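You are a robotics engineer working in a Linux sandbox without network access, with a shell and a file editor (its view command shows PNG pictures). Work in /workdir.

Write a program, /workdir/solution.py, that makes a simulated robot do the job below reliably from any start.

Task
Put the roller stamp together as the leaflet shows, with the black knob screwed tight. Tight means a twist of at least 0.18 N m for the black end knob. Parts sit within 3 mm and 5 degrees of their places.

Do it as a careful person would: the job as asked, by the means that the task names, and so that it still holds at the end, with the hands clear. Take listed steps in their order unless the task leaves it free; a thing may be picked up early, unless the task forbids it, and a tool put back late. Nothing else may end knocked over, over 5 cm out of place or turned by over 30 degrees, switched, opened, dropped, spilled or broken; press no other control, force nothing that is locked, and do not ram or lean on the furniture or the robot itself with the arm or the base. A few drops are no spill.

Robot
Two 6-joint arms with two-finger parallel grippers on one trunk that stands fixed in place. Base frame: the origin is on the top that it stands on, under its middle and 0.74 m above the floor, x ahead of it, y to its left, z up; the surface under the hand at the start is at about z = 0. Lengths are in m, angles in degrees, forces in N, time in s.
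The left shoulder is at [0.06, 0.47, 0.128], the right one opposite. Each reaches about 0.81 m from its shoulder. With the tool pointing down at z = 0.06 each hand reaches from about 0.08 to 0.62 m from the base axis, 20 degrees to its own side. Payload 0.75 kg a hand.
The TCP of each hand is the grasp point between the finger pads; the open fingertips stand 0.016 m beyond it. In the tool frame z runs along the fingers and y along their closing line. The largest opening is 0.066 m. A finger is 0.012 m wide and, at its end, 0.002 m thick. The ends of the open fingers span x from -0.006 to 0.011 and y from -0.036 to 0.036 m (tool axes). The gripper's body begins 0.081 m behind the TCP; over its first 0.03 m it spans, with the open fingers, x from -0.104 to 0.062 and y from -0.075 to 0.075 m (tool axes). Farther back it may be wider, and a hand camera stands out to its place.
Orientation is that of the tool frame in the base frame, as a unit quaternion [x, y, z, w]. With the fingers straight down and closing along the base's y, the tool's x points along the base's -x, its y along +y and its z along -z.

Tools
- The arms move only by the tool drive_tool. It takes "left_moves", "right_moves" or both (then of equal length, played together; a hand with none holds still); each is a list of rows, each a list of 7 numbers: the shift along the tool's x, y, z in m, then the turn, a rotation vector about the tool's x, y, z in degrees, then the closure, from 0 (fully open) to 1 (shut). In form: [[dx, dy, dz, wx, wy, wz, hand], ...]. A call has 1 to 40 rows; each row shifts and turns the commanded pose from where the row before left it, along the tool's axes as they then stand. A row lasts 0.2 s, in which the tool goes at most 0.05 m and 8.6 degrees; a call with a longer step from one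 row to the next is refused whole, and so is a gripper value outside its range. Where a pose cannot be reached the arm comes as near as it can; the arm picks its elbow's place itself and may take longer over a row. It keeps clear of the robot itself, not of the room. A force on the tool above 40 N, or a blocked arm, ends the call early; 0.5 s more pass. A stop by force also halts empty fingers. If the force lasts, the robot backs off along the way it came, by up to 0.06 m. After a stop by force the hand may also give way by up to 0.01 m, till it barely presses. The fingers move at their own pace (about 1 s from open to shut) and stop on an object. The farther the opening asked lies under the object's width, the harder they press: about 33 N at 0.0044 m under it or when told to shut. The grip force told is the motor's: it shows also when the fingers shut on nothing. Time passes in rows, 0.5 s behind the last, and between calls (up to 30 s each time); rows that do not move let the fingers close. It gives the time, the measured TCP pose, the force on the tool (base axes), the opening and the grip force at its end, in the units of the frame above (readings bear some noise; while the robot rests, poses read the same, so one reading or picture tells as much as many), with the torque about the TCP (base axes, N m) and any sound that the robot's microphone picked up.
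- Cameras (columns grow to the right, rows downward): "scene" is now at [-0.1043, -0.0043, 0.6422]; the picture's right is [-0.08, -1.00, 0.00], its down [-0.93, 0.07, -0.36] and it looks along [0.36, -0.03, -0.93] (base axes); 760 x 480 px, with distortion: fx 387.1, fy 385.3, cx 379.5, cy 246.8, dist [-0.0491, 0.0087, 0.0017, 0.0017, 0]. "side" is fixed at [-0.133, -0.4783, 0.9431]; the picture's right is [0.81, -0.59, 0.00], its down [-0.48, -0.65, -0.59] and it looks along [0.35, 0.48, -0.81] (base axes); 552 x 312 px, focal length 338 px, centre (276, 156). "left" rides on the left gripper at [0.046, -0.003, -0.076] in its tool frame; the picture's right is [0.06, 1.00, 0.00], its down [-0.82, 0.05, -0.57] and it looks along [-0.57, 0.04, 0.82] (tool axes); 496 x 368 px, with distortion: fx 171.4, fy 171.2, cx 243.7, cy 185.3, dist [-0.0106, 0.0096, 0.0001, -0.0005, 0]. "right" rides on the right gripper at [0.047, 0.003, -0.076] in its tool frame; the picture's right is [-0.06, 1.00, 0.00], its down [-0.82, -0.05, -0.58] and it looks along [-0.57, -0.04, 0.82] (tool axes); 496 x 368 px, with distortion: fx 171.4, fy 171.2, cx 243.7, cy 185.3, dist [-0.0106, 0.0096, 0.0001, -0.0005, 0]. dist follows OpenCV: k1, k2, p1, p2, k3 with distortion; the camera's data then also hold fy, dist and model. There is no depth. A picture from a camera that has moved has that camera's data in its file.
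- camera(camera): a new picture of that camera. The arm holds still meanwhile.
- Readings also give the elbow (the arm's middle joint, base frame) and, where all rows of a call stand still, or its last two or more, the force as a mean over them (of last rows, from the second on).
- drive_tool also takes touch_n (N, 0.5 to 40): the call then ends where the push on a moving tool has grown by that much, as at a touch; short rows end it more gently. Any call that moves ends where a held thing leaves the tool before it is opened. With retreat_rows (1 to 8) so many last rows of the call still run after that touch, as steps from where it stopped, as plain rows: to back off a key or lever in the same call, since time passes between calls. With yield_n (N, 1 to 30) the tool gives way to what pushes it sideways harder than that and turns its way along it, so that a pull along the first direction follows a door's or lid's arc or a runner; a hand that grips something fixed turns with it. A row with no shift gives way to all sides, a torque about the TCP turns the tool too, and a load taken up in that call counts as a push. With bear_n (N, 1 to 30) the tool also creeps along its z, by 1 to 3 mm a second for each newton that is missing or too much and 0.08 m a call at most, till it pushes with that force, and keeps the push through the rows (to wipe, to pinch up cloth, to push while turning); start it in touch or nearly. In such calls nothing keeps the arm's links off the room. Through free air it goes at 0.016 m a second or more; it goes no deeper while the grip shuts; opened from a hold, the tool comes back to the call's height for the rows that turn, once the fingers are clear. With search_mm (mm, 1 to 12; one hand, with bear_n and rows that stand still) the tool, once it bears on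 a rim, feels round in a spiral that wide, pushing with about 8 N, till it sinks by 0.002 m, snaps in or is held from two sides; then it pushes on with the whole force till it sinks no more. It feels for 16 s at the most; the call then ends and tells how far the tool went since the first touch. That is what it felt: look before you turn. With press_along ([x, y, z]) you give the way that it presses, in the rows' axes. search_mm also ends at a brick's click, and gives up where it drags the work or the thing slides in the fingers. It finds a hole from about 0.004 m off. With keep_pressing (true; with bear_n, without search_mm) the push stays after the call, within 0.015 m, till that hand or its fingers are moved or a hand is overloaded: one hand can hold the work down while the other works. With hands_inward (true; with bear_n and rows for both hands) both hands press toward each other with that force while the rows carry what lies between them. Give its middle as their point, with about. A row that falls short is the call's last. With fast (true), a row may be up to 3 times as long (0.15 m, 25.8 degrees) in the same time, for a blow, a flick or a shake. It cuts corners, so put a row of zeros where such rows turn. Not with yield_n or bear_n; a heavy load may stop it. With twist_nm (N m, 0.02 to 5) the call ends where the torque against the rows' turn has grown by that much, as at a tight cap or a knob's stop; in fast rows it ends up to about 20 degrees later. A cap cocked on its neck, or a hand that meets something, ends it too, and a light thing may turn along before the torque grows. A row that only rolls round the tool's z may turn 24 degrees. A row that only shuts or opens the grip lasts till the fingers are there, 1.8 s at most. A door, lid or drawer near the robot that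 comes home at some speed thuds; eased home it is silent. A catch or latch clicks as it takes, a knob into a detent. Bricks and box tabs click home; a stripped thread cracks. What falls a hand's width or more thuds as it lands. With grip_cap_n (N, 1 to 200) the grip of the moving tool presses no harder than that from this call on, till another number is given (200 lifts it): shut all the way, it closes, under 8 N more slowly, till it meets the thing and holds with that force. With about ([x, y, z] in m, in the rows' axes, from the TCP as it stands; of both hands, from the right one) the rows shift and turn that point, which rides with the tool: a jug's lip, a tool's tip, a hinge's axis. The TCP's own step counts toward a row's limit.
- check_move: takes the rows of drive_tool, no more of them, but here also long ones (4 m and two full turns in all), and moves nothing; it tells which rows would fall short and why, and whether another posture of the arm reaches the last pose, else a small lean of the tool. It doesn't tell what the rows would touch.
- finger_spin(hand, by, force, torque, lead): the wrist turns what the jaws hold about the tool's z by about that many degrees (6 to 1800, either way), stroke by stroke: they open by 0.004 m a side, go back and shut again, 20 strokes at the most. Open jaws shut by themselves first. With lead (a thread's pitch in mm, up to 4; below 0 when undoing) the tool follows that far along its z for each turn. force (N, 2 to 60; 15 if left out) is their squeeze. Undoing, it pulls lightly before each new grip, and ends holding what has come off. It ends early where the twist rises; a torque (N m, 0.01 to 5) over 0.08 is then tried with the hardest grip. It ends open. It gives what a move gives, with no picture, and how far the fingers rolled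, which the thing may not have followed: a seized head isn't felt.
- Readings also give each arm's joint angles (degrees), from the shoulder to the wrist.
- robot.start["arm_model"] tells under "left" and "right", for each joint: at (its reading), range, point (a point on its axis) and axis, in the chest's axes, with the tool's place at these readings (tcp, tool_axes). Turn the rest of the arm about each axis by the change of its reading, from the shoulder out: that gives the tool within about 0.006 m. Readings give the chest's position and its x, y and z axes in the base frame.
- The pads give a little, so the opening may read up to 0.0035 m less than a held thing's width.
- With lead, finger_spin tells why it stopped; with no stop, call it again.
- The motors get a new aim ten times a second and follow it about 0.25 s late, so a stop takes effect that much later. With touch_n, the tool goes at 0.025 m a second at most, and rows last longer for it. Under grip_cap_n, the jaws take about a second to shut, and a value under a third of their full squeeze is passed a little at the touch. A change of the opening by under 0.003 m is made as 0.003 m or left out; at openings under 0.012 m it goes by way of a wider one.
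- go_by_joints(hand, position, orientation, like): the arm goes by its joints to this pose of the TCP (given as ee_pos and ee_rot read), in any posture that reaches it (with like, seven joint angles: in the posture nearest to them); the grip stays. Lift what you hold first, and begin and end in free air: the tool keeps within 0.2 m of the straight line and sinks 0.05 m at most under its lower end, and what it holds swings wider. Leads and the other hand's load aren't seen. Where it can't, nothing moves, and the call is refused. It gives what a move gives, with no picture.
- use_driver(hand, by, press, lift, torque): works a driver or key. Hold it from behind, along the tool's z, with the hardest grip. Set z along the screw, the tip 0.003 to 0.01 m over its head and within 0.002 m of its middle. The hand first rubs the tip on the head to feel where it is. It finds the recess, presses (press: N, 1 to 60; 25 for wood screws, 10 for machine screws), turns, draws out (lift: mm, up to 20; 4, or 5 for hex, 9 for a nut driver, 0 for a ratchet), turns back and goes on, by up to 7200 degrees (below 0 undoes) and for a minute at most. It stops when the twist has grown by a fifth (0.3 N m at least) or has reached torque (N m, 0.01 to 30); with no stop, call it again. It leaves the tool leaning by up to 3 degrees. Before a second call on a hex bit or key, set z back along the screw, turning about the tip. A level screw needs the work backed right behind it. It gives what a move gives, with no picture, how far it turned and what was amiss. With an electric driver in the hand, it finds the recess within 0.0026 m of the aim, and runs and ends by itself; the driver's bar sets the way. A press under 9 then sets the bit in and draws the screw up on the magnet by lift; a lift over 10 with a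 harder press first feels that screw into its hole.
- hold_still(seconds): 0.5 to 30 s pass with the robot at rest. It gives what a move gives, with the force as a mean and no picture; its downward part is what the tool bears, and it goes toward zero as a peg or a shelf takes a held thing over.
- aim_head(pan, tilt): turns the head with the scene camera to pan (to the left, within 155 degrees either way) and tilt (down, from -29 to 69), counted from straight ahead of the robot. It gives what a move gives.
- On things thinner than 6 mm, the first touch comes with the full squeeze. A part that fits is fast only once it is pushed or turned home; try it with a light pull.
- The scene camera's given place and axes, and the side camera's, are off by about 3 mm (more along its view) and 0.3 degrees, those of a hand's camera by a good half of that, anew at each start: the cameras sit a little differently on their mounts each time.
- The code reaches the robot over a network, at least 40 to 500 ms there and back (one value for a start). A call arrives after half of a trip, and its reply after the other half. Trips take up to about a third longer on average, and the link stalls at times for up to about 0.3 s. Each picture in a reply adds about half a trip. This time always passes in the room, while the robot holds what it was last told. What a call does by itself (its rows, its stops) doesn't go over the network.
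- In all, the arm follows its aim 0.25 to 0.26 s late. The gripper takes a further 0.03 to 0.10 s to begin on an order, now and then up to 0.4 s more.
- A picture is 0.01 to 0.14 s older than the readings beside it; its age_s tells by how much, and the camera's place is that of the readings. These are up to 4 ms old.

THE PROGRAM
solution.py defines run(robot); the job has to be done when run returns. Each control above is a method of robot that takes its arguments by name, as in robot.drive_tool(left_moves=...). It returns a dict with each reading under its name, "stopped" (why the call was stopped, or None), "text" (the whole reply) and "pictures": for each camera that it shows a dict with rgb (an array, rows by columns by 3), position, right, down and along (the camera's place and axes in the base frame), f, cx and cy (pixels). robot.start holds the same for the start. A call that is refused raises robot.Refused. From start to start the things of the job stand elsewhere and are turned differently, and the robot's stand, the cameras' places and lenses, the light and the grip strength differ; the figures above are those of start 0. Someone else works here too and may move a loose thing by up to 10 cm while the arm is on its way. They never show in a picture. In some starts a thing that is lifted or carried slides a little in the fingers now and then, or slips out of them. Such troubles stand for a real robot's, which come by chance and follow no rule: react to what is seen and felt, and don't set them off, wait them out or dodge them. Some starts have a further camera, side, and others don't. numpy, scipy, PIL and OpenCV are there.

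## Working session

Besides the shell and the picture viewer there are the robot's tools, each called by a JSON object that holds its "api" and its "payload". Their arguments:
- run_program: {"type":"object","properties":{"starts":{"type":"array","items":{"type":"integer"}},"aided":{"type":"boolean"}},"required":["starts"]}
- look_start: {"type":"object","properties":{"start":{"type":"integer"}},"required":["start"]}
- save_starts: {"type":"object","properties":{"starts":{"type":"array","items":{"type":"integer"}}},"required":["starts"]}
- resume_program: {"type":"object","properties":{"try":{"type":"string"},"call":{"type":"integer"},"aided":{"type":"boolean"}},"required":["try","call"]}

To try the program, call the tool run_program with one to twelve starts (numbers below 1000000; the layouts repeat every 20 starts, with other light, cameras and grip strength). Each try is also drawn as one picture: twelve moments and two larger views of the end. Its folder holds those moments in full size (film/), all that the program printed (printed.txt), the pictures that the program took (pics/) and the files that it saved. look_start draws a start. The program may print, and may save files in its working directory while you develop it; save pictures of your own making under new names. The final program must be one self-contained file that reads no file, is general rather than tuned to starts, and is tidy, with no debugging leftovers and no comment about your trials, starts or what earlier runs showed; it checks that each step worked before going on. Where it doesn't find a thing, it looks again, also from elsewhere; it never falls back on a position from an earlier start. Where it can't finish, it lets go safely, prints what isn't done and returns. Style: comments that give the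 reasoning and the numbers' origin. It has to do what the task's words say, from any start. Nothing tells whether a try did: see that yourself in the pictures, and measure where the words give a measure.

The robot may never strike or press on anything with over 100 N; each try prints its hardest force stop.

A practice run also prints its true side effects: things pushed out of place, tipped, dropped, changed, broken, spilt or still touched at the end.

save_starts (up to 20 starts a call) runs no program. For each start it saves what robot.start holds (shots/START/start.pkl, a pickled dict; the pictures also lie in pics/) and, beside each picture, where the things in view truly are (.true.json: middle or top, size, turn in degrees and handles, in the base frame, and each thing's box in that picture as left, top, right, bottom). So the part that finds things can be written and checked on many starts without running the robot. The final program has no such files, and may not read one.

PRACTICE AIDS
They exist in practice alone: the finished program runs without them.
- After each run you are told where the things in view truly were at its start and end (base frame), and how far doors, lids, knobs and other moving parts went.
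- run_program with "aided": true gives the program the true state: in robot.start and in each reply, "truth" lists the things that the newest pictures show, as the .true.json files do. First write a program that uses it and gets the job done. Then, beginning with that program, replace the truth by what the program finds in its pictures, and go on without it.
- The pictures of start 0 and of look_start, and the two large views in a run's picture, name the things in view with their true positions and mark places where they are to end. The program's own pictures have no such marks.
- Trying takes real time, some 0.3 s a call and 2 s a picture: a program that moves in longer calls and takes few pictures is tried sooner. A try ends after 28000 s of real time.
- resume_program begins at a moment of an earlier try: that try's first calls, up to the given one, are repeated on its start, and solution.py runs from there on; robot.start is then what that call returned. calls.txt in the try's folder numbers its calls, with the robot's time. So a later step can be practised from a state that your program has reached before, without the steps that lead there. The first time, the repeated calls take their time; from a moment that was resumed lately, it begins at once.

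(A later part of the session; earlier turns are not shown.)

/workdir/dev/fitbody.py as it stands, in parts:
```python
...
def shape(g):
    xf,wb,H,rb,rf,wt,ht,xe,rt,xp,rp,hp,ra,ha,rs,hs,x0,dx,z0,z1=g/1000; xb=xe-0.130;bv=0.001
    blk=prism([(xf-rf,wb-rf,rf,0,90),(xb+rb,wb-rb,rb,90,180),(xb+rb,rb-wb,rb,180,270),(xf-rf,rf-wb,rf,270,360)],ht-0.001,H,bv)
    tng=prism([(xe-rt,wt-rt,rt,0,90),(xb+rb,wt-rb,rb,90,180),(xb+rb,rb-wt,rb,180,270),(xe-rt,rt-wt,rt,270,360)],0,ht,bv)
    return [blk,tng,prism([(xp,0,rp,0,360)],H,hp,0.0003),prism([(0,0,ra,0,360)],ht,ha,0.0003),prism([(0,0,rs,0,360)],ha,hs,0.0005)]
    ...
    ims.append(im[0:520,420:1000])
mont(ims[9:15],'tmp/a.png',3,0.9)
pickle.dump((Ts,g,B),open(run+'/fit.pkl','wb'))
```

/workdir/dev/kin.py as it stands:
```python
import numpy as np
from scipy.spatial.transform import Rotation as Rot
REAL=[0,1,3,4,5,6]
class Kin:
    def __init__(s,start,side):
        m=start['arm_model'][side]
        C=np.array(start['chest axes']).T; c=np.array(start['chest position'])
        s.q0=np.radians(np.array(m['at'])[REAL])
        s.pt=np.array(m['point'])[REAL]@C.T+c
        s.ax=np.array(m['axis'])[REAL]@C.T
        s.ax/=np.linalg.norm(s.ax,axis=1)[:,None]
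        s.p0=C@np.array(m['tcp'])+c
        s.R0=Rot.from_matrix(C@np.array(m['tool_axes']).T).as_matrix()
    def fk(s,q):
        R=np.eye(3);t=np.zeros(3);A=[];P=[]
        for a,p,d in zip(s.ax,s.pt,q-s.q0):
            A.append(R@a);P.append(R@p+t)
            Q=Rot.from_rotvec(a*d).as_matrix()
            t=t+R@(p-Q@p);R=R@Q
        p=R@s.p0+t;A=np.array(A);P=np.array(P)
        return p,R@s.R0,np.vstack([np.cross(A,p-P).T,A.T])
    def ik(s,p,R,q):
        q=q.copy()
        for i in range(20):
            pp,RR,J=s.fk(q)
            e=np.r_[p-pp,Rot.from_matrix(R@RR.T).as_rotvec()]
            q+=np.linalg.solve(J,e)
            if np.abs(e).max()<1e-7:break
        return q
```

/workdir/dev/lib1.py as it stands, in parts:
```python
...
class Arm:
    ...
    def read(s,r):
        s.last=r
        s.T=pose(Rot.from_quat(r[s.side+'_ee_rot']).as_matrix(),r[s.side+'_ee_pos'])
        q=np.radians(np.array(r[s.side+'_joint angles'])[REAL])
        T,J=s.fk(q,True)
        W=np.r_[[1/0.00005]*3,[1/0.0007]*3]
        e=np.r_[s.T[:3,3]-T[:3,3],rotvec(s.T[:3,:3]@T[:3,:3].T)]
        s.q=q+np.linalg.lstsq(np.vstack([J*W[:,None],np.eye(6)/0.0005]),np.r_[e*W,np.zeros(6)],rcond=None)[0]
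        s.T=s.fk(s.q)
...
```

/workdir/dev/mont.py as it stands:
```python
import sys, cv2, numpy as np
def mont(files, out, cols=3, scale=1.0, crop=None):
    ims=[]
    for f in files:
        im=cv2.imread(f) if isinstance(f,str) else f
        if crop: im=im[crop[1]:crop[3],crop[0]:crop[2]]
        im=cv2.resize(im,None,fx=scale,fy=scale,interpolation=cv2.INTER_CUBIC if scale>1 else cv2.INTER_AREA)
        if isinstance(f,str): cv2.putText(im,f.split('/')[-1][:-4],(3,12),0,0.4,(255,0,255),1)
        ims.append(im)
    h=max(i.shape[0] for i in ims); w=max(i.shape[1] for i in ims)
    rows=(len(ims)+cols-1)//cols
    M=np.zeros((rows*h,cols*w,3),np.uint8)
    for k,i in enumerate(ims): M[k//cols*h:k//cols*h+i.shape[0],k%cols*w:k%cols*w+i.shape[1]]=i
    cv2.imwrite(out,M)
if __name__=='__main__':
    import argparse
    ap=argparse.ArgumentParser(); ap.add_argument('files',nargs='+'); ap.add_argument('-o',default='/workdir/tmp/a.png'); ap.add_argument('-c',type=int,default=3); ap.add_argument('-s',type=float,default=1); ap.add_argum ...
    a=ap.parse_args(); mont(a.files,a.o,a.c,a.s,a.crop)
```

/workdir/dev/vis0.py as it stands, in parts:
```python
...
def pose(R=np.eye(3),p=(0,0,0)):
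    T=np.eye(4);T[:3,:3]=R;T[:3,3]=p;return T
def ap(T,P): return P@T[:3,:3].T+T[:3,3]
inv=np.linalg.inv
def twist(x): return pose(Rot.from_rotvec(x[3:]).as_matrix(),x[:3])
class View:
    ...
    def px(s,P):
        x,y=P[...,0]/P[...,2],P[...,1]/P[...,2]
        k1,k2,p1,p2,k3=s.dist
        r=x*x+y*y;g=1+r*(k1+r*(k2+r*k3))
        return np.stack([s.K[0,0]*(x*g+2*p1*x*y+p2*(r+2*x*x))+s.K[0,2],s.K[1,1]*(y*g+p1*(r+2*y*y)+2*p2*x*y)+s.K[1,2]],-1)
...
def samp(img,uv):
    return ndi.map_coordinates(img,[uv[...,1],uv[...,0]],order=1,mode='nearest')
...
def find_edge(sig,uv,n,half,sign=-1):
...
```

{"api": "run_program", "payload": {"starts": [1,6,8,9], "aided": true}}

```text
start 1: the program ran to its end; ended at 227 s after 163 calls; force stops 0; side effects: none; picture: runs/005_start1/film.png
truly, at the start (base frame, m): roller stamp body middle [0.187, 0.054, 0.036], turned -142.0 degrees; teal dot wheel middle [0.203, 0.326, 0.014], turned -66.0 degrees; white spacer middle [0.274, -0.16, 0.01], turned 66.0 degrees; yellow star wheel middle [0.337, 0.296, 0.015], turned 105.0 degrees; white spacer middle [0.297, -0.254, 0.013], turned -113.0 degrees; pink heart wheel middle [0.217, 0.189, 0.015], turned -140.0 degrees; side plate middle [0.201, -0.217, 0.012], turned 59.0 degrees; black end knob middle [0.181, -0.332, 0.017], turned -66.0 degrees; spacer board middle [0.254, -0.256, 0.009], turned -94.0 degrees; roller stamp leaflet middle [0.519, -0.103, 0.133], turned -90.0 degrees; wheel board middle [0.262, 0.225, 0.005], turned -95.0 degrees
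truly, at the end (base frame, m): roller stamp body middle [0.187, 0.054, 0.036], turned -142.0 degrees; teal dot wheel middle [0.203, 0.326, 0.014], turned -66.0 degrees; white spacer middle [0.274, -0.16, 0.01], turned 66.0 degrees; yellow star wheel middle [0.337, 0.296, 0.015], turned 105.0 degrees; white spacer middle [0.297, -0.254, 0.013], turned -113.0 degrees; pink heart wheel middle [0.217, 0.189, 0.015], turned -140.0 degrees; side plate middle [0.201, -0.217, 0.012], turned 59.0 degrees; black end knob middle [0.181, -0.332, 0.017], turned -66.0 degrees; spacer board middle [0.254, -0.256, 0.009], turned -94.0 degrees; wheel board middle [0.262, 0.225, 0.005], turned -95.0 degrees; roller stamp leaflet middle [0.519, -0.103, 0.133], turned -90.0 degrees
unreachable

start 6: the program ran to its end; ended at 178 s after 156 calls; force stops 0; side effects: none; picture: runs/005_start6/film.png
truly, at the start (base frame, m): roller stamp body middle [0.281, -0.018, 0.036], turned -40.0 degrees; teal dot wheel middle [0.184, 0.145, 0.014], turned -7.0 degrees; white spacer middle [0.324, -0.322, 0.009], turned -117.0 degrees; yellow star wheel middle [0.193, 0.305, 0.015], turned 109.0 degrees; white spacer middle [0.26, -0.264, 0.013], turned 85.0 degrees; pink heart wheel middle [0.323, 0.246, 0.015], turned -10.0 degrees; side plate middle [0.338, -0.171, 0.008], turned -83.0 degrees; black end knob middle [0.196, -0.363, 0.008], turned -140.0 degrees; spacer board middle [0.243, -0.231, 0.009], turned -83.0 degrees; wheel board middle [0.241, 0.233, 0.005], turned -96.0 degrees
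truly, at the end (base frame, m): roller stamp body middle [0.281, -0.018, 0.036], turned -40.0 degrees; teal dot wheel middle [0.184, 0.145, 0.014], turned -7.0 degrees; white spacer middle [0.324, -0.322, 0.009], turned -117.0 degrees; yellow star wheel middle [0.193, 0.305, 0.015], turned 109.0 degrees; white spacer middle [0.26, -0.264, 0.013], turned 85.0 degrees; pink heart wheel middle [0.323, 0.246, 0.015], turned -10.0 degrees; side plate middle [0.338, -0.171, 0.008], turned -83.0 degrees; black end knob middle [0.196, -0.363, 0.008], turned -140.0 degrees; spacer board middle [0.243, -0.231, 0.009], turned -83.0 degrees; wheel board middle [0.241, 0.233, 0.005], turned -96.0 degrees
unreachable
unreachable
unreachable
unreachable
unreachable
unreachable
unreachable
unreachable

start 8: the program ran to its end; ended at 173 s after 163 calls; force stops 0; side effects: none; picture: runs/005_start8/film.png
truly, at the start (base frame, m): roller stamp body middle [0.227, -0.037, 0.036], turned 105.0 degrees; teal dot wheel middle [0.193, 0.314, 0.015], turned -74.0 degrees; white spacer middle [0.258, -0.302, 0.013], turned 147.0 degrees; yellow star wheel middle [0.337, 0.161, 0.015], turned -100.0 degrees; white spacer middle [0.168, -0.298, 0.01], turned 165.0 degrees; pink heart wheel middle [0.258, 0.17, 0.015], turned 171.0 degrees; side plate middle [0.249, -0.237, 0.012], turned -165.0 degrees; black end knob middle [0.302, -0.154, 0.017], turned -49.0 degrees; wheel board middle [0.264, 0.228, 0.005], turned -94.0 degrees; spacer board middle [0.266, -0.235, 0.009], turned -91.0 degrees
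truly, at the end (base frame, m): roller stamp body middle [0.227, -0.037, 0.036], turned 105.0 degrees; teal dot wheel middle [0.193, 0.314, 0.015], turned -74.0 degrees; white spacer middle [0.258, -0.302, 0.013], turned 147.0 degrees; yellow star wheel middle [0.337, 0.161, 0.015], turned -100.0 degrees; white spacer middle [0.168, -0.298, 0.01], turned 165.0 degrees; pink heart wheel middle [0.258, 0.17, 0.015], turned 171.0 degrees; side plate middle [0.249, -0.237, 0.012], turned -165.0 degrees; black end knob middle [0.269, -0.192, 0.017], turned -50.0 degrees; spacer board middle [0.266, -0.235, 0.009], turned -91.0 degrees; wheel board middle [0.264, 0.228, 0.005], turned -94.0 degrees
unreachable

start 9: the program ran to its end; ended at 213 s after 165 calls; force stops 0; side effects: none; picture: runs/005_start9/film.png
truly, at the start (base frame, m): roller stamp body middle [0.211, -0.006, 0.036], turned 4.0 degrees; teal dot wheel middle [0.2, 0.205, 0.015], turned -15.0 degrees; white spacer middle [0.307, -0.282, 0.013], turned -45.0 degrees; yellow star wheel middle [0.152, 0.315, 0.015], turned 168.0 degrees; white spacer middle [0.304, -0.123, 0.013], turned -138.0 degrees; pink heart wheel middle [0.127, 0.214, 0.015], turned -170.0 degrees; side plate middle [0.237, -0.106, 0.01], turned -89.0 degrees; black end knob middle [0.211, -0.222, 0.017], turned -117.0 degrees; spacer board middle [0.241, -0.206, 0.009], turned -88.0 degrees; wheel board middle [0.207, 0.262, 0.005], turned -87.0 degrees; roller stamp leaflet middle [0.467, 0.126, 0.133], turned -92.0 degrees
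truly, at the end (base frame, m): roller stamp body middle [0.211, -0.006, 0.036], turned 4.0 degrees; teal dot wheel middle [0.2, 0.205, 0.015], turned -15.0 degrees; white spacer middle [0.307, -0.282, 0.013], turned -45.0 degrees; yellow star wheel middle [0.152, 0.315, 0.015], turned 168.0 degrees; white spacer middle [0.304, -0.123, 0.013], turned -138.0 degrees; pink heart wheel middle [0.127, 0.214, 0.015], turned -170.0 degrees; side plate middle [0.237, -0.106, 0.01], turned -89.0 degrees; black end knob middle [0.261, -0.268, 0.017], turned -117.0 degrees; wheel board middle [0.207, 0.262, 0.005], turned -87.0 degrees; spacer board middle [0.241, -0.206, 0.009], turned -88.0 degrees; roller stamp leaflet middle [0.467, 0.126, 0.133], turned -92.0 degrees
```

```bash
cd /workdir; python3 -c "
import pickle,sys,numpy as np
np.set_printoptions(precision=2, suppress=True, linewidth=160)
sys.path.insert(0,'dev')
from mont import mont
ims=[]
for st in (1,6,8,9):
  log,ml,_=pickle.load(open(f'runs/005_start{st}/log.pkl','rb'))
  ims+=[l[2]['rgb'][:,:,::-1].copy() for l in log if l[0] not in('body','step','board')][1::3]
  for side in ml:
    M=ml[side]
    small=[m for m in M if np.abs(m['qg']-m['qb']).max()<0.08]
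    E=np.array([(m['T'][:3,3]-m['G'][:3,3])*1000 for m in small]); Eb=np.array([(m['T'][:3,3]-m['G'][:3,3])*1000 for m in M])
    # slack seen at reversals
    D=[]
    for j in range(6):
      v=[]
      for a,b in zip(M[:-1],M[1:]):
        d0=(a['q']-a['qb'])[j];d1=(b['q']-b['qb'])[j]
        if np.abs(b['qg']-b['qb']).max()<0.08 and d0*d1<0 and min(abs(d0),abs(d1))>0.002: v.append(np.degrees((b['da'][j]-d1)*np.sign(d1))/2)
      D.append((np.round(np.median(v),2).item(),np.round(np.std(v),2).item(),len(v)) if v else None)
    print(st,side,'small rms',np.sqrt((E**2).mean(0)),'all rms',np.sqrt((Eb**2).mean(0)),D)
mont(ims,'tmp/a.png',7,1.2,(160,60,340,220))
"
```

```text
1 left small rms [0.8  0.91 1.59] all rms [1.09 1.14 1.87] [(0.22, 0.08, 6), (0.67, 0.0, 1), (0.48, 0.1, 6), (0.13, 0.07, 9), (0.16, 0.08, 7), (0.27, 0.06, 7)]
1 right small rms [1.83 0.84 1.98] all rms [1.52 1.34 3.2 ] [(0.28, 0.05, 3), (0.71, 0.03, 2), (0.4, 0.02, 6), (0.21, 0.05, 5), (0.06, 0.12, 8), (0.33, 0.15, 8)]
6 left small rms [0.98 1.28 3.53] all rms [1.29 1.49 3.86] [None, (0.8, 0.0, 1), (0.85, 1.05, 5), (0.14, 0.01, 2), (0.26, 0.43, 4), (0.22, 0.04, 2)]
6 right small rms [1.32 0.92 2.04] all rms [1.31 1.57 2.55] [(0.29, 0.04, 8), (0.79, 0.01, 3), (0.53, 0.17, 6), (0.12, 0.06, 8), (0.1, 0.14, 10), (0.42, 0.09, 9)]
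8 left small rms [1.08 1.03 1.57] all rms [1.19 1.54 2.81] [(0.26, 0.01, 2), (0.87, 0.03, 2), (0.49, 0.16, 3), (0.19, 0.11, 7), (0.16, 0.12, 5), (0.27, 0.04, 5)]
8 right small rms [1.83 1.15 2.04] all rms [1.33 1.48 2.07] [(0.33, 0.02, 3), (0.75, 0.04, 3), (0.56, 0.14, 7), (0.08, 0.06, 8), (0.11, 0.07, 10), (0.32, 0.1, 9)]
9 left small rms [1.29 1.21 1.84] all rms [1.26 1.85 2.6 ] [(0.21, 0.0, 2), (0.86, 0.01, 2), (0.55, 0.06, 4), (0.29, 0.08, 9), (0.12, 0.17, 9), (0.3, 0.11, 8)]
9 right small rms [1.63 1.51 2.94] all rms [1.34 1.68 2.4 ] [(0.32, 0.05, 4), (0.81, 0.04, 3), (0.56, 0.17, 8), (0.16, 0.09, 9), (0.13, 0.08, 10), (0.36, 0.07, 9)]
```

View /workdir/tmp/a.png

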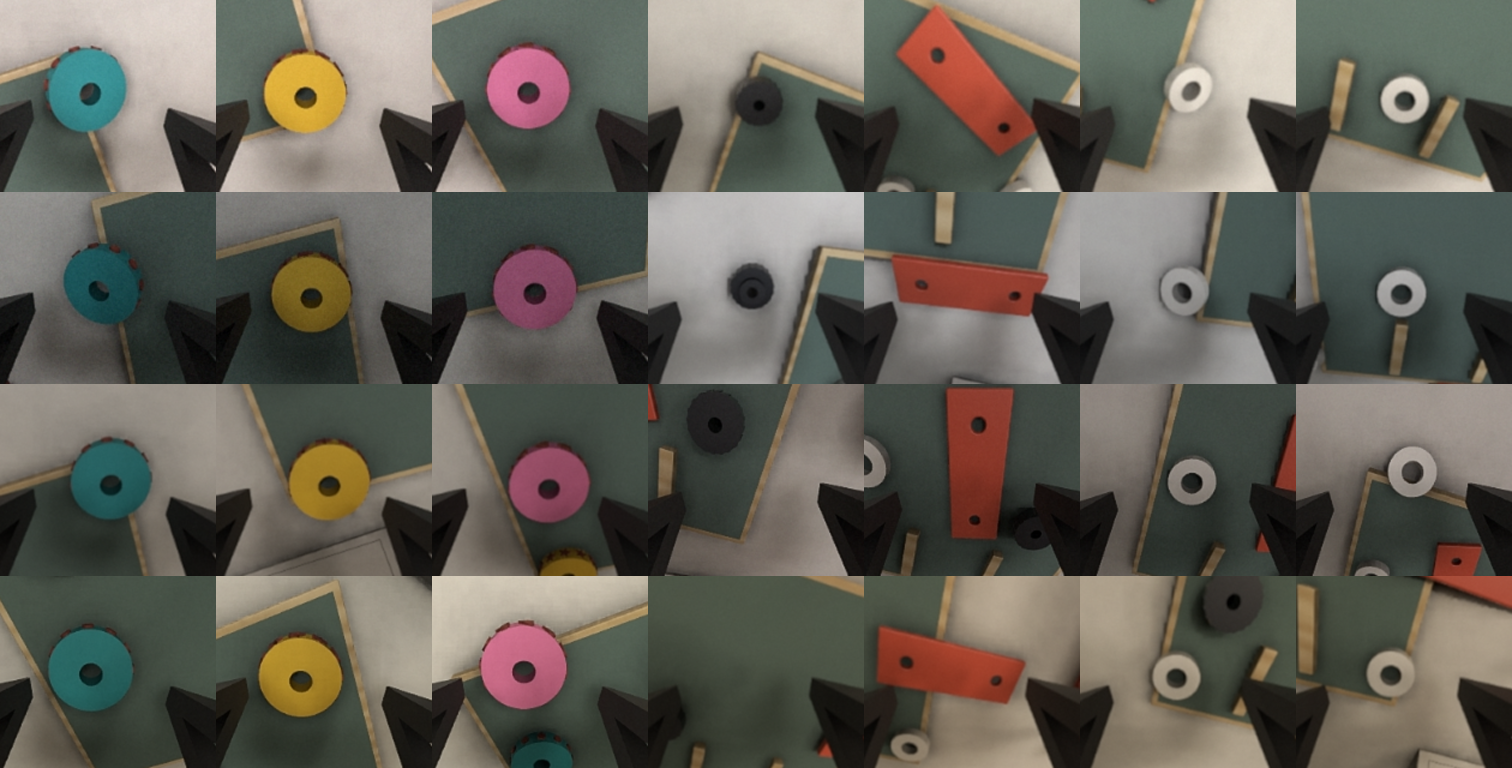

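```bash
cd /workdir; sed -i "s/^G=dict.*/G=dict(xf=-34,wb=18,H=57,rb=9,rf=4,wt=18,ht=3,xe=19,rt=16.5,xp=-56.5,rp=2.5,hp=63,ra=5,ha=57,rs=2.5,hs=72)/; s/rs,hs,x0,dx,z0,z1=g/rs,hs=g/; s/mont(ims\[9:15\]/mont(ims[5:11]/" dev/fitbody.py
python3 dev/fitbody.py runs/005_start6 0.281 -0.018 -40 1; python3 dev/fitbody.py runs/005_start8 0.227 -0.037 105 1; python3 dev/fitbody.py runs/005_start9 0.211 -0.006 4 1;  python3 dev/fitbody.py runs/005_start1 0.187 0.054 -142 1 v
```

```text
{'xf': -34.54, 'wb': 18.05, 'H': 56.42, 'rb': 8.7, 'rf': 4.52, 'wt': 17.61, 'ht': 2.18, 'xe': 18.68, 'rt': 16.1, 'xp': -57.27, 'rp': 2.13, 'hp': 63.48, 'ra': 5.89, 'ha': 55.44, 'rs': 2.69, 'hs': 70.56} 0.18952393663262712
{'xf': -34.19, 'wb': 18.04, 'H': 56.6, 'rb': 8.76, 'rf': 4.46, 'wt': 17.71, 'ht': 1.86, 'xe': 18.8, 'rt': 15.79, 'xp': -56.93, 'rp': 2.09, 'hp': 63.96, 'ra': 5.89, 'ha': 56.03, 'rs': 2.84, 'hs': 70.63} 0.1766219392065211
{'xf': -34.28, 'wb': 17.75, 'H': 55.6, 'rb': 8.52, 'rf': 4.57, 'wt': 17.46, 'ht': -1.58, 'xe': 19.84, 'rt': 15.55, 'xp': -57.2, 'rp': 2.0, 'hp': 63.11, 'ra': 5.65, 'ha': 55.6, 'rs': 2.23, 'hs': 69.91} 0.18621007097436912
{'xf': -34.28, 'wb': 18.06, 'H': 56.99, 'rb': 8.72, 'rf': 3.68, 'wt': 17.73, 'ht': 1.94, 'xe': 18.96, 'rt': 16.2, 'xp': -56.83, 'rp': 2.26, 'hp': 63.71, 'ra': 5.63, 'ha': 56.69, 'rs': 2.62, 'hs': 71.07} 0.19068768277523446
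l [70.9 18.6 86.2 -0.1 75.5 71. ] tcp err [5.88 0.49 2.02] rot [ 0.23 -3.23 -4.58] 270
l [72.2 21.1 81.9  0.  77.6 22.7] tcp err [ 7.32 -1.16  1.23] rot [ 0.81 -2.61 -3.71] 202
l [ 74.3  21.1  81.9  -0.1  77.4 -26.2] tcp err [6.83 2.14 2.91] rot [-2.55 -2.92 -3.82] 263
l [ 75.7  18.1  85.9   0.   76.  -74.7] tcp err [ 6.32 -1.08  1.85] rot [-0.37 -2.82 -3.72] 180
l [ 65.1   9.1 100.6  18.5  60.2 -63.5] tcp err [ 2.9  -0.34 -3.83] rot [ 1.05 -3.27 -4.26] 218
l [ 70.3  -2.3 118.7   9.3  34.1 -16.1] tcp err [ 1.85 -4.35 -0.81] rot [ 1.94 -2.88 -5.55] 286
l [ 84.3   2.2 113.3 -29.8  46.2  61.9] tcp err [ 3.31 -5.53  7.38] rot [ 0.42 -2.91 -5.97] 321
l [ 89.   15.2  95.5 -31.8  71.7  99.9] tcp err [ 2.44 -6.8  10.05] rot [ 0.4  -3.76 -4.92] 248
l [64.8 21.8 81.6  9.4 80.9 63.1] tcp err [ 4.85  1.83 -0.91] rot [ 0.59 -3.55 -3.99] 217
l [ 78.9  27.3  73.4  -6.5  87.3 -40.2] tcp err [ 6.85 -1.77  4.48] rot [-0.6  -2.65 -3.43] 182
l [ 78.7  21.3  85.1  -0.1  73.5 -61.4] tcp err [ 5.52 -1.42  4.12] rot [-0.33 -3.23 -4.29] 168
l [78.4 21.3 84.8  0.1 73.8  8.2] tcp err [6.55 0.12 4.09] rot [-0.77 -2.57 -4.91] 300
l [78.4 21.5 85.2 -0.2 73.1 78. ] tcp err [ 3.13 -1.74  5.34] rot [ 0.45 -3.48 -4.12] 172
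r [74.4 42.6 45.6 -0.4 92.6 74.2] tcp err [ 6.2  -1.04 -2.71] rot [-2.61 -0.36 -2.19] 262
r [75.6 48.7 34.2  0.  97.5 25.7] tcp err [ 4.62 -0.19 -2.32] rot [-2.32 -0.58 -1.68] 215
r [ 77.2  48.   37.    0.   95.9 -22.9] tcp err [ 3.12  0.58 -2.86] rot [-2.88 -0.97 -1.64] 170
r [ 78.5  41.8  45.7   0.   92.  -71.6] tcp err [ 2.84  0.03 -3.32] rot [-2.88 -0.78 -1.57] 176
r [ 70.4  27.5  72.4  16.4  67.6 -54.5] tcp err [ 2.77  0.28 -4.18] rot [-3.07  0.36  0.55] 257
r [75.3 15.5 94.4  3.8 39.8 -7.3] tcp err [ 3.7   0.31 -2.35] rot [-2.57  0.83  0.68] 221
r [ 85.5  20.2  87.  -27.   53.3  58.3] tcp err [ 4.13  0.32 -0.24] rot [-1.06 -0.68 -1.48] 196
r [ 89.1  37.1  59.6 -30.   84.   93. ] tcp err [5.31 0.53 2.01] rot [-0.96 -0.94 -2.72] 271
r [69.6 47.2 37.8  9.6 98.  71. ] tcp err [ 4.3  -1.32 -3.42] rot [-2.93 -0.77 -1.83] 195
r [ 79.8  32.4  67.9  -0.4  79.8 -60.4] tcp err [ 5.44 -3.14 -0.88] rot [-1.57  0.23  0.16] 194
r [79.8 31.5 68.9  0.3 79.7  9.5] tcp err [ 3.88 -2.06  0.68] rot [-2.25 -0.83 -1.02] 160
r [79.6 31.5 68.5 -0.1 80.  79.5] tcp err [ 5.07 -2.17  0.73] rot [-2.02 -0.44 -1.54] 165
```

View /workdir/tmp/a.png

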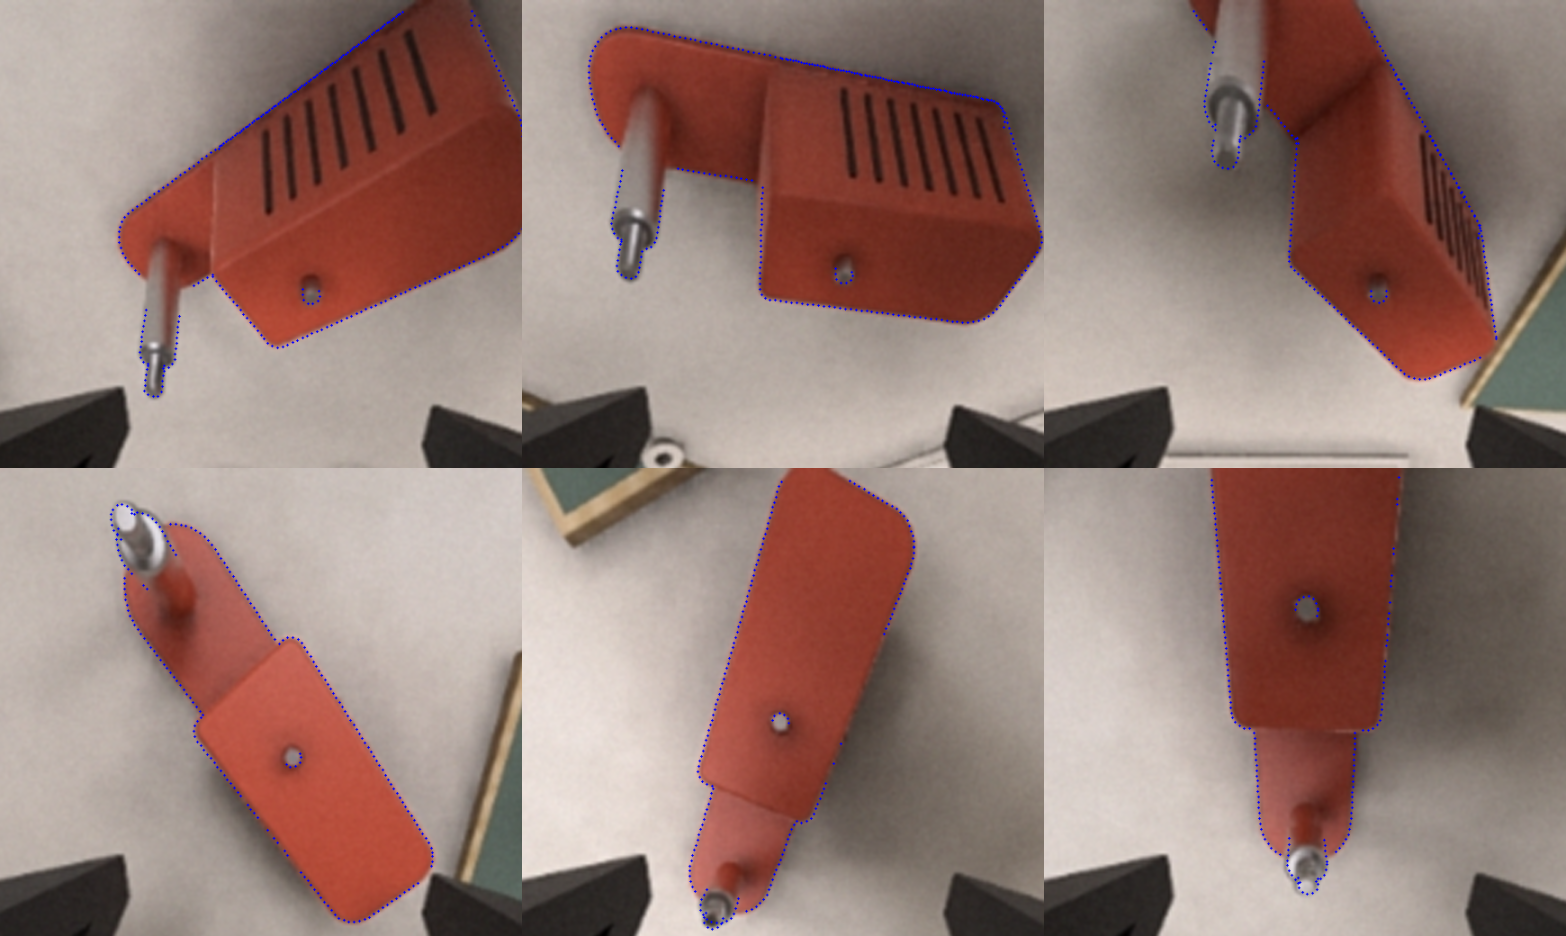

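```bash
cd /workdir; cat > dev/fitkin.py <<'EOF'
import pickle,sys,json
sys.path.insert(0,'dev')
from vis0 import *
from kin import *
from mont import mont
from scipy.optimize import least_squares
np.set_printoptions(precision=2, suppress=True, linewidth=160)
for st in map(int,sys.argv[1:]):
    run=f'runs/005_start{st}'
    log,ml,start=pickle.load(open(run+'/log.pkl','rb'))
    Ts,g,B=pickle.load(open(run+'/fit.pkl','rb'))
    truth={t['name']:t for t in start['truth']}
    obs={'left':[],'right':[]}
    for l,T in zip([l for l in log if l[0]=='body'],Ts): obs[l[1]].append((l,0,T))
    ims=[];BD={}
    for l in log:
        if l[0] in('body','step'): continue
        t=truth['spacer board' if l[1]=='right' else 'wheel board']
        Bd=BD[l[1]]=pose(Rot.from_euler('z',t['yaw'],degrees=True).as_matrix(),[*t['centre'][:2],0.009])
        v=View(l[2]);im=v.rgb
        sig=np.log(im[...,0]+10)
        s=np.linspace(-0.08,0.08,40);h=0.085;o=np.ones(40)
        P=np.vstack([np.c_[s,h*o,0*o],np.c_[s,-h*o,0*o],np.c_[h*o,s,0*o],np.c_[-h*o,s,0*o]])
        N=np.repeat([[0,1,0],[0,-1,0],[1,0,0],[-1,0,0]],40,0);Tn=np.cross(N,[0,0,1])
        k=[o_ for o_ in obs[l[1]] if o_[1]==0][-1]
        E=B@inv(k[2])@inv(View(k[0][2]).T); tcp=np.array(l[3][l[1]+'_ee_pos'])
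        Ec=pose(p=tcp)@pose(E[:3,:3])@pose(p=-tcp)
        T=inv(Ec@v.T)@Bd;T0=T.copy()
        green=(im[...,1]-im[...,0])/(im.sum(2)+20)
        dark=cv2.dilate((v.rgb.max(2)<40).astype(np.uint8),np.ones((7,7)))
        for half in (20,12,6,4,2,2):
            uv=v.px(ap(T,P));d=v.px(ap(T,P+1e-3*Tn))-uv;n=np.c_[d[:,1],-d[:,0]];n/=np.linalg.norm(n,axis=1)[:,None]
            n*=np.sign(((v.px(ap(T,P+1e-3*N))-uv)*n).sum(1))[:,None]
            q,sg=find_edge(green,uv,n,half,-1) if half>3 else find_edge(im[...,0]-im[...,2]*0.8,uv,n,half,1)
            ok=(sg>(0.01 if half>3 else 5))&(samp(dark,q)==0)&(ap(T,P)[:,2]>0.03)&(uv[:,1]<170)
            def pr(x):
                D=twist(x)@T@inv(T0); return np.r_[D[:3,3]/0.01,Rot.from_matrix(D[:3,:3]).as_rotvec()/0.05]*half/4
            f=least_squares(lambda x:np.r_[((v.px(ap(twist(x)@T,P[ok]))-q[ok])*n[ok]).sum(1),pr(x)],np.zeros(6),loss='cauchy',f_scale=half/4,x_scale=[1e-3]*3+[1e-2]*3)
            T=twist(f.x)@T
        sides=(ok.reshape(4,40).sum(1)>8).sum()
        if sides>=3 and np.median(np.abs(f.fun))<0.15 and (sides==4 or ok.sum()>70):
            obs[l[1]].append((l,1,T))
    for side in obs:
        K=Kin(start,side)
        def res(x,show=False):
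            R=[]
            for l,k,T in obs[side]:
                q=np.radians(np.array(l[3][side+'_joint angles'])[REAL])
                p0,R0,J=K.fk(q);p1,R1,_=K.fk(q+np.radians(x[:6]+x[12:18]*J[2]))
                Tc=pose(R1,p1)@inv(pose(R0,p0))@View(l[2]).T@twist(np.r_[x[6:9]/1000,np.radians(x[9:12])])
                O=(B,BD[side])[k]@twist(np.r_[x[18+3*k:20+3*k]/1000,0,0,0,np.radians(x[20+3*k])])
                D=Tc@T@inv(O)
                c=O[:3,3]+[0,0,0.05*(k==0)]
                e=np.r_[(ap(D,c)-c)*1000,Rot.from_matrix(D[:3,:3]).as_rotvec(degrees=True)]
                if show: print('  ',k,np.degrees(q).round(0),e)
                R.append(e/[1,1,1,.5,.5,.5] if k==0 else e/[1,1,1,.2,.2,.2])
            return np.r_[np.ravel(R),x[:6]/3,x[6:9]/1.5,x[9:12]/0.2,x[12:18]/2,x[18:]/0.5]
        f=least_squares(res,np.zeros(24),loss='soft_l1')
        print(st,side,'off',f.x[:6],'mount',f.x[6:12],'sag',f.x[12:18],'obj',f.x[18:])
        if st==1: res(f.x,True)
        else: print('   mad',np.median(np.abs(f.fun[:-24].reshape(-1,6)),0),len(obs[side]))
EOF
python3 dev/fitkin.py 1 6 8 9
```

```text
1 left off [ 1.32  0.7  -0.67 -4.11 -0.15 -1.2 ] mount [ 1.16 -0.58  0.41 -0.22 -0.06 -0.05] sag [ 0.    2.2  -1.67 -0.02 -0.78 -0.  ] obj [ 0.   -0.17  0.63 -0.02  0.03  0.05]
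   0 [71. 19. 86. -0. 76. 71.] [ 0.04 -0.66 -0.14  0.37 -0.95  0.4 ]
   0 [72. 21. 82.  0. 78. 23.] [-0.68  0.31  0.81 -0.45 -1.47 -0.38]
   0 [ 74.  21.  82.  -0.  77. -26.] [-0.45 -0.05 -0.62  2.78 -1.06 -0.15]
   0 [ 76.  18.  86.   0.  76. -75.] [-0.35  0.03  0.58  0.69 -0.98 -0.39]
   0 [ 65.   9. 101.  18.  60. -64.] [ 0.52  0.82  2.38 -0.27 -0.63 -0.2 ]
   0 [ 70.  -2. 119.   9.  34. -16.] [ 0.4   1.47  1.82 -1.26 -1.25  0.66]
   0 [ 84.   2. 113. -30.  46.  62.] [ 0.31 -0.2  -0.97 -0.3  -1.32  1.14]
   0 [ 89.  15.  96. -32.  72. 100.] [ 0.35  0.23 -0.75 -0.39 -0.29  0.39]
   0 [65. 22. 82.  9. 81. 63.] [-0.06 -0.3   0.91  0.21 -0.58 -0.04]
   0 [ 79.  27.  73.  -6.  87. -40.] [-0.49 -0.18  0.11  0.6  -1.1  -0.43]
   0 [ 79.  21.  85.  -0.  74. -61.] [-0.66 -0.49 -0.82  0.36 -0.56  0.  ]
   0 [78. 21. 85.  0. 74.  8.] [-0.35 -0.64 -0.94  0.63 -1.45  0.66]
   0 [78. 22. 85. -0. 73. 78.] [ 1.3   1.   -2.05 -0.39 -0.72 -0.21]
   1 [ 51.  -7. 111.   1.  76.  51.] [-0.12 -0.17  0.37 -0.45  0.31 -0.01]
   1 [ 50.  -7. 111.   0.  76.   1.] [ 0.05  0.25  0.02 -0.44  0.37 -0.03]
   1 [ 49.  -7. 110.   0.  77. -50.] [ 0.95  0.13  0.09  0.09 -0.07 -0.04]
   1 [ 61.  -2. 117.  -1.  64.  41.] [-0.6  -0.07 -0.64  0.24  0.17  0.07]
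   1 [ 64.   7. 114.   0.  59. -26.] [ 0.01 -0.07  0.41 -0.38  0.03  0.02]
1 right off [ 0.02  0.69 -0.38 -1.36  0.89  2.  ] mount [ 0.63  0.49  0.26 -0.28 -0.08 -0.05] sag [-0.    0.74 -0.43 -1.15 -2.36  0.  ] obj [ 0.05  0.07 -0.42  0.48 -0.67 -0.04]
   0 [74. 43. 46. -0. 93. 74.] [-0.22 -0.63 -0.01  1.25 -1.05  0.6 ]
   0 [76. 49. 34.  0. 98. 26.] [-0.01 -0.29 -0.5   1.23 -0.82 -0.03]
   0 [ 77.  48.  37.   0.  96. -23.] [ 0.08 -0.62 -0.08  1.99 -0.31 -0.02]
   0 [ 78.  42.  46.   0.  92. -72.] [ 0.06 -0.37  0.84  1.95 -0.24 -0.04]
   0 [ 70.  28.  72.  16.  68. -54.] [-0.59  0.02  0.34  1.61 -0.73 -1.51]
   0 [75. 16. 94.  4. 40. -7.] [-1.08  0.67 -1.25  1.49 -0.95 -1.49]
   0 [ 86.  20.  87. -27.  53.  58.] [ 0.16 -0.16 -0.09  0.87 -0.25  0.09]
   0 [ 89.  37.  60. -30.  84.  93.] [ 0.21 -0.87 -1.24  1.02 -0.65  1.1 ]
   0 [70. 47. 38. 10. 98. 71.] [ 0.79 -0.49  0.27  1.16 -0.54  0.35]
   0 [ 80.  32.  68.  -0.  80. -60.] [-1.37  1.32 -0.38  0.68 -1.31 -1.47]
   0 [80. 32. 69.  0. 80. 10.] [ 0.6   1.41 -1.81  1.29 -0.57 -0.27]
   0 [80. 32. 68. -0. 80. 80.] [ 0.82  0.45 -1.9   0.73 -1.01  0.23]
   1 [ 48. -13. 116.   0.  77.  48.] [-0.5  -0.55  0.83  0.31  0.46  0.05]
   1 [ 48. -13. 116.   0.  77.  -2.] [-0.38 -0.79  0.75 -0.04  0.13  0.06]
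   1 [ 47. -12. 115.   0.  77. -53.] [ 0.   -0.66  0.43 -0.14 -0.04  0.03]
   1 [ 61.  -6. 123.  -0.  64.  41.] [-1.23  0.26  0.96  0.18  0.1   0.07]
   1 [ 55.   8. 105.   1.  67.  35.] [ 0.    0.6   0.36 -0.07  0.14 -0.17]
   1 [ 42.  -2. 118.  -0.  64.  22.] [-0.12 -0.42  0.62 -0.12  0.29 -0.08]
6 left off [ 0.72  0.09 -0.08 -1.57 -0.27 -1.66] mount [ 0.04 -1.11 -0.05 -0.08  0.02  0.02] sag [-0.    0.65 -0.67 -0.78  0.16 -0.  ] obj [ 0.92 -0.82  0.09 -0.38  0.4  -0.15]
   mad [0.26 0.33 0.63 1.22 1.89 0.37] 15
6 right off [-0.04  1.38 -1.03 -0.63  1.26  2.41] mount [ 2.28 -0.18  1.58  0.   -0.42 -0.19] sag [ 0.    1.88 -1.49  0.05 -1.3   0.  ] obj [-0.02  0.09  0.67  0.7  -0.24  0.2 ]
   mad [0.49 0.37 1.09 1.78 0.93 0.54] 16
8 left off [ 1.29 -0.59  0.01 -1.5  -1.2  -2.72] mount [-0.91 -2.3  -0.06  0.01 -0.02  0.01] sag [ 0.   -0.68  0.3  -4.53 -0.8   0.  ] obj [ 1.63  0.15 -1.16 -0.16  0.46 -0.92]
   mad [0.56 0.4  1.17 2.41 0.66 0.97] 16
8 right off [ 0.81  1.2  -1.6  -3.28  0.84  3.35] mount [-0.73 -0.87  2.25 -0.14 -0.05 -0.01] sag [ 0.    1.71 -3.39 -0.36  0.6   0.  ] obj [ 0.48  0.24 -0.46  0.81  0.36 -0.22]
   mad [0.38 0.42 0.32 1.1  1.1  0.77] 19
9 left off [ 0.44  0.86 -0.74 -2.21  1.14  1.29] mount [-0.12 -1.68  2.09 -0.17  0.08  0.05] sag [ 0.    1.09 -1.19  0.49 -0.53  0.  ] obj [ 0.07 -0.21 -1.29 -0.67 -0.13 -0.09]
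   mad [0.29 0.32 0.54 0.82 4.25 0.63] 17
9 right off [ 0.67 -0.29 -0.13 -1.43 -0.37  0.41] mount [ 3.51 -1.23 -0.48 -0.06 -0.17 -0.14] sag [ 0.   -0.47 -0.52 -0.11 -0.52 -0.  ] obj [-0.05  0.25  0.63  0.36  0.28  0.4 ]
   mad [0.3  0.55 0.68 0.79 4.6  0.71] 18
```

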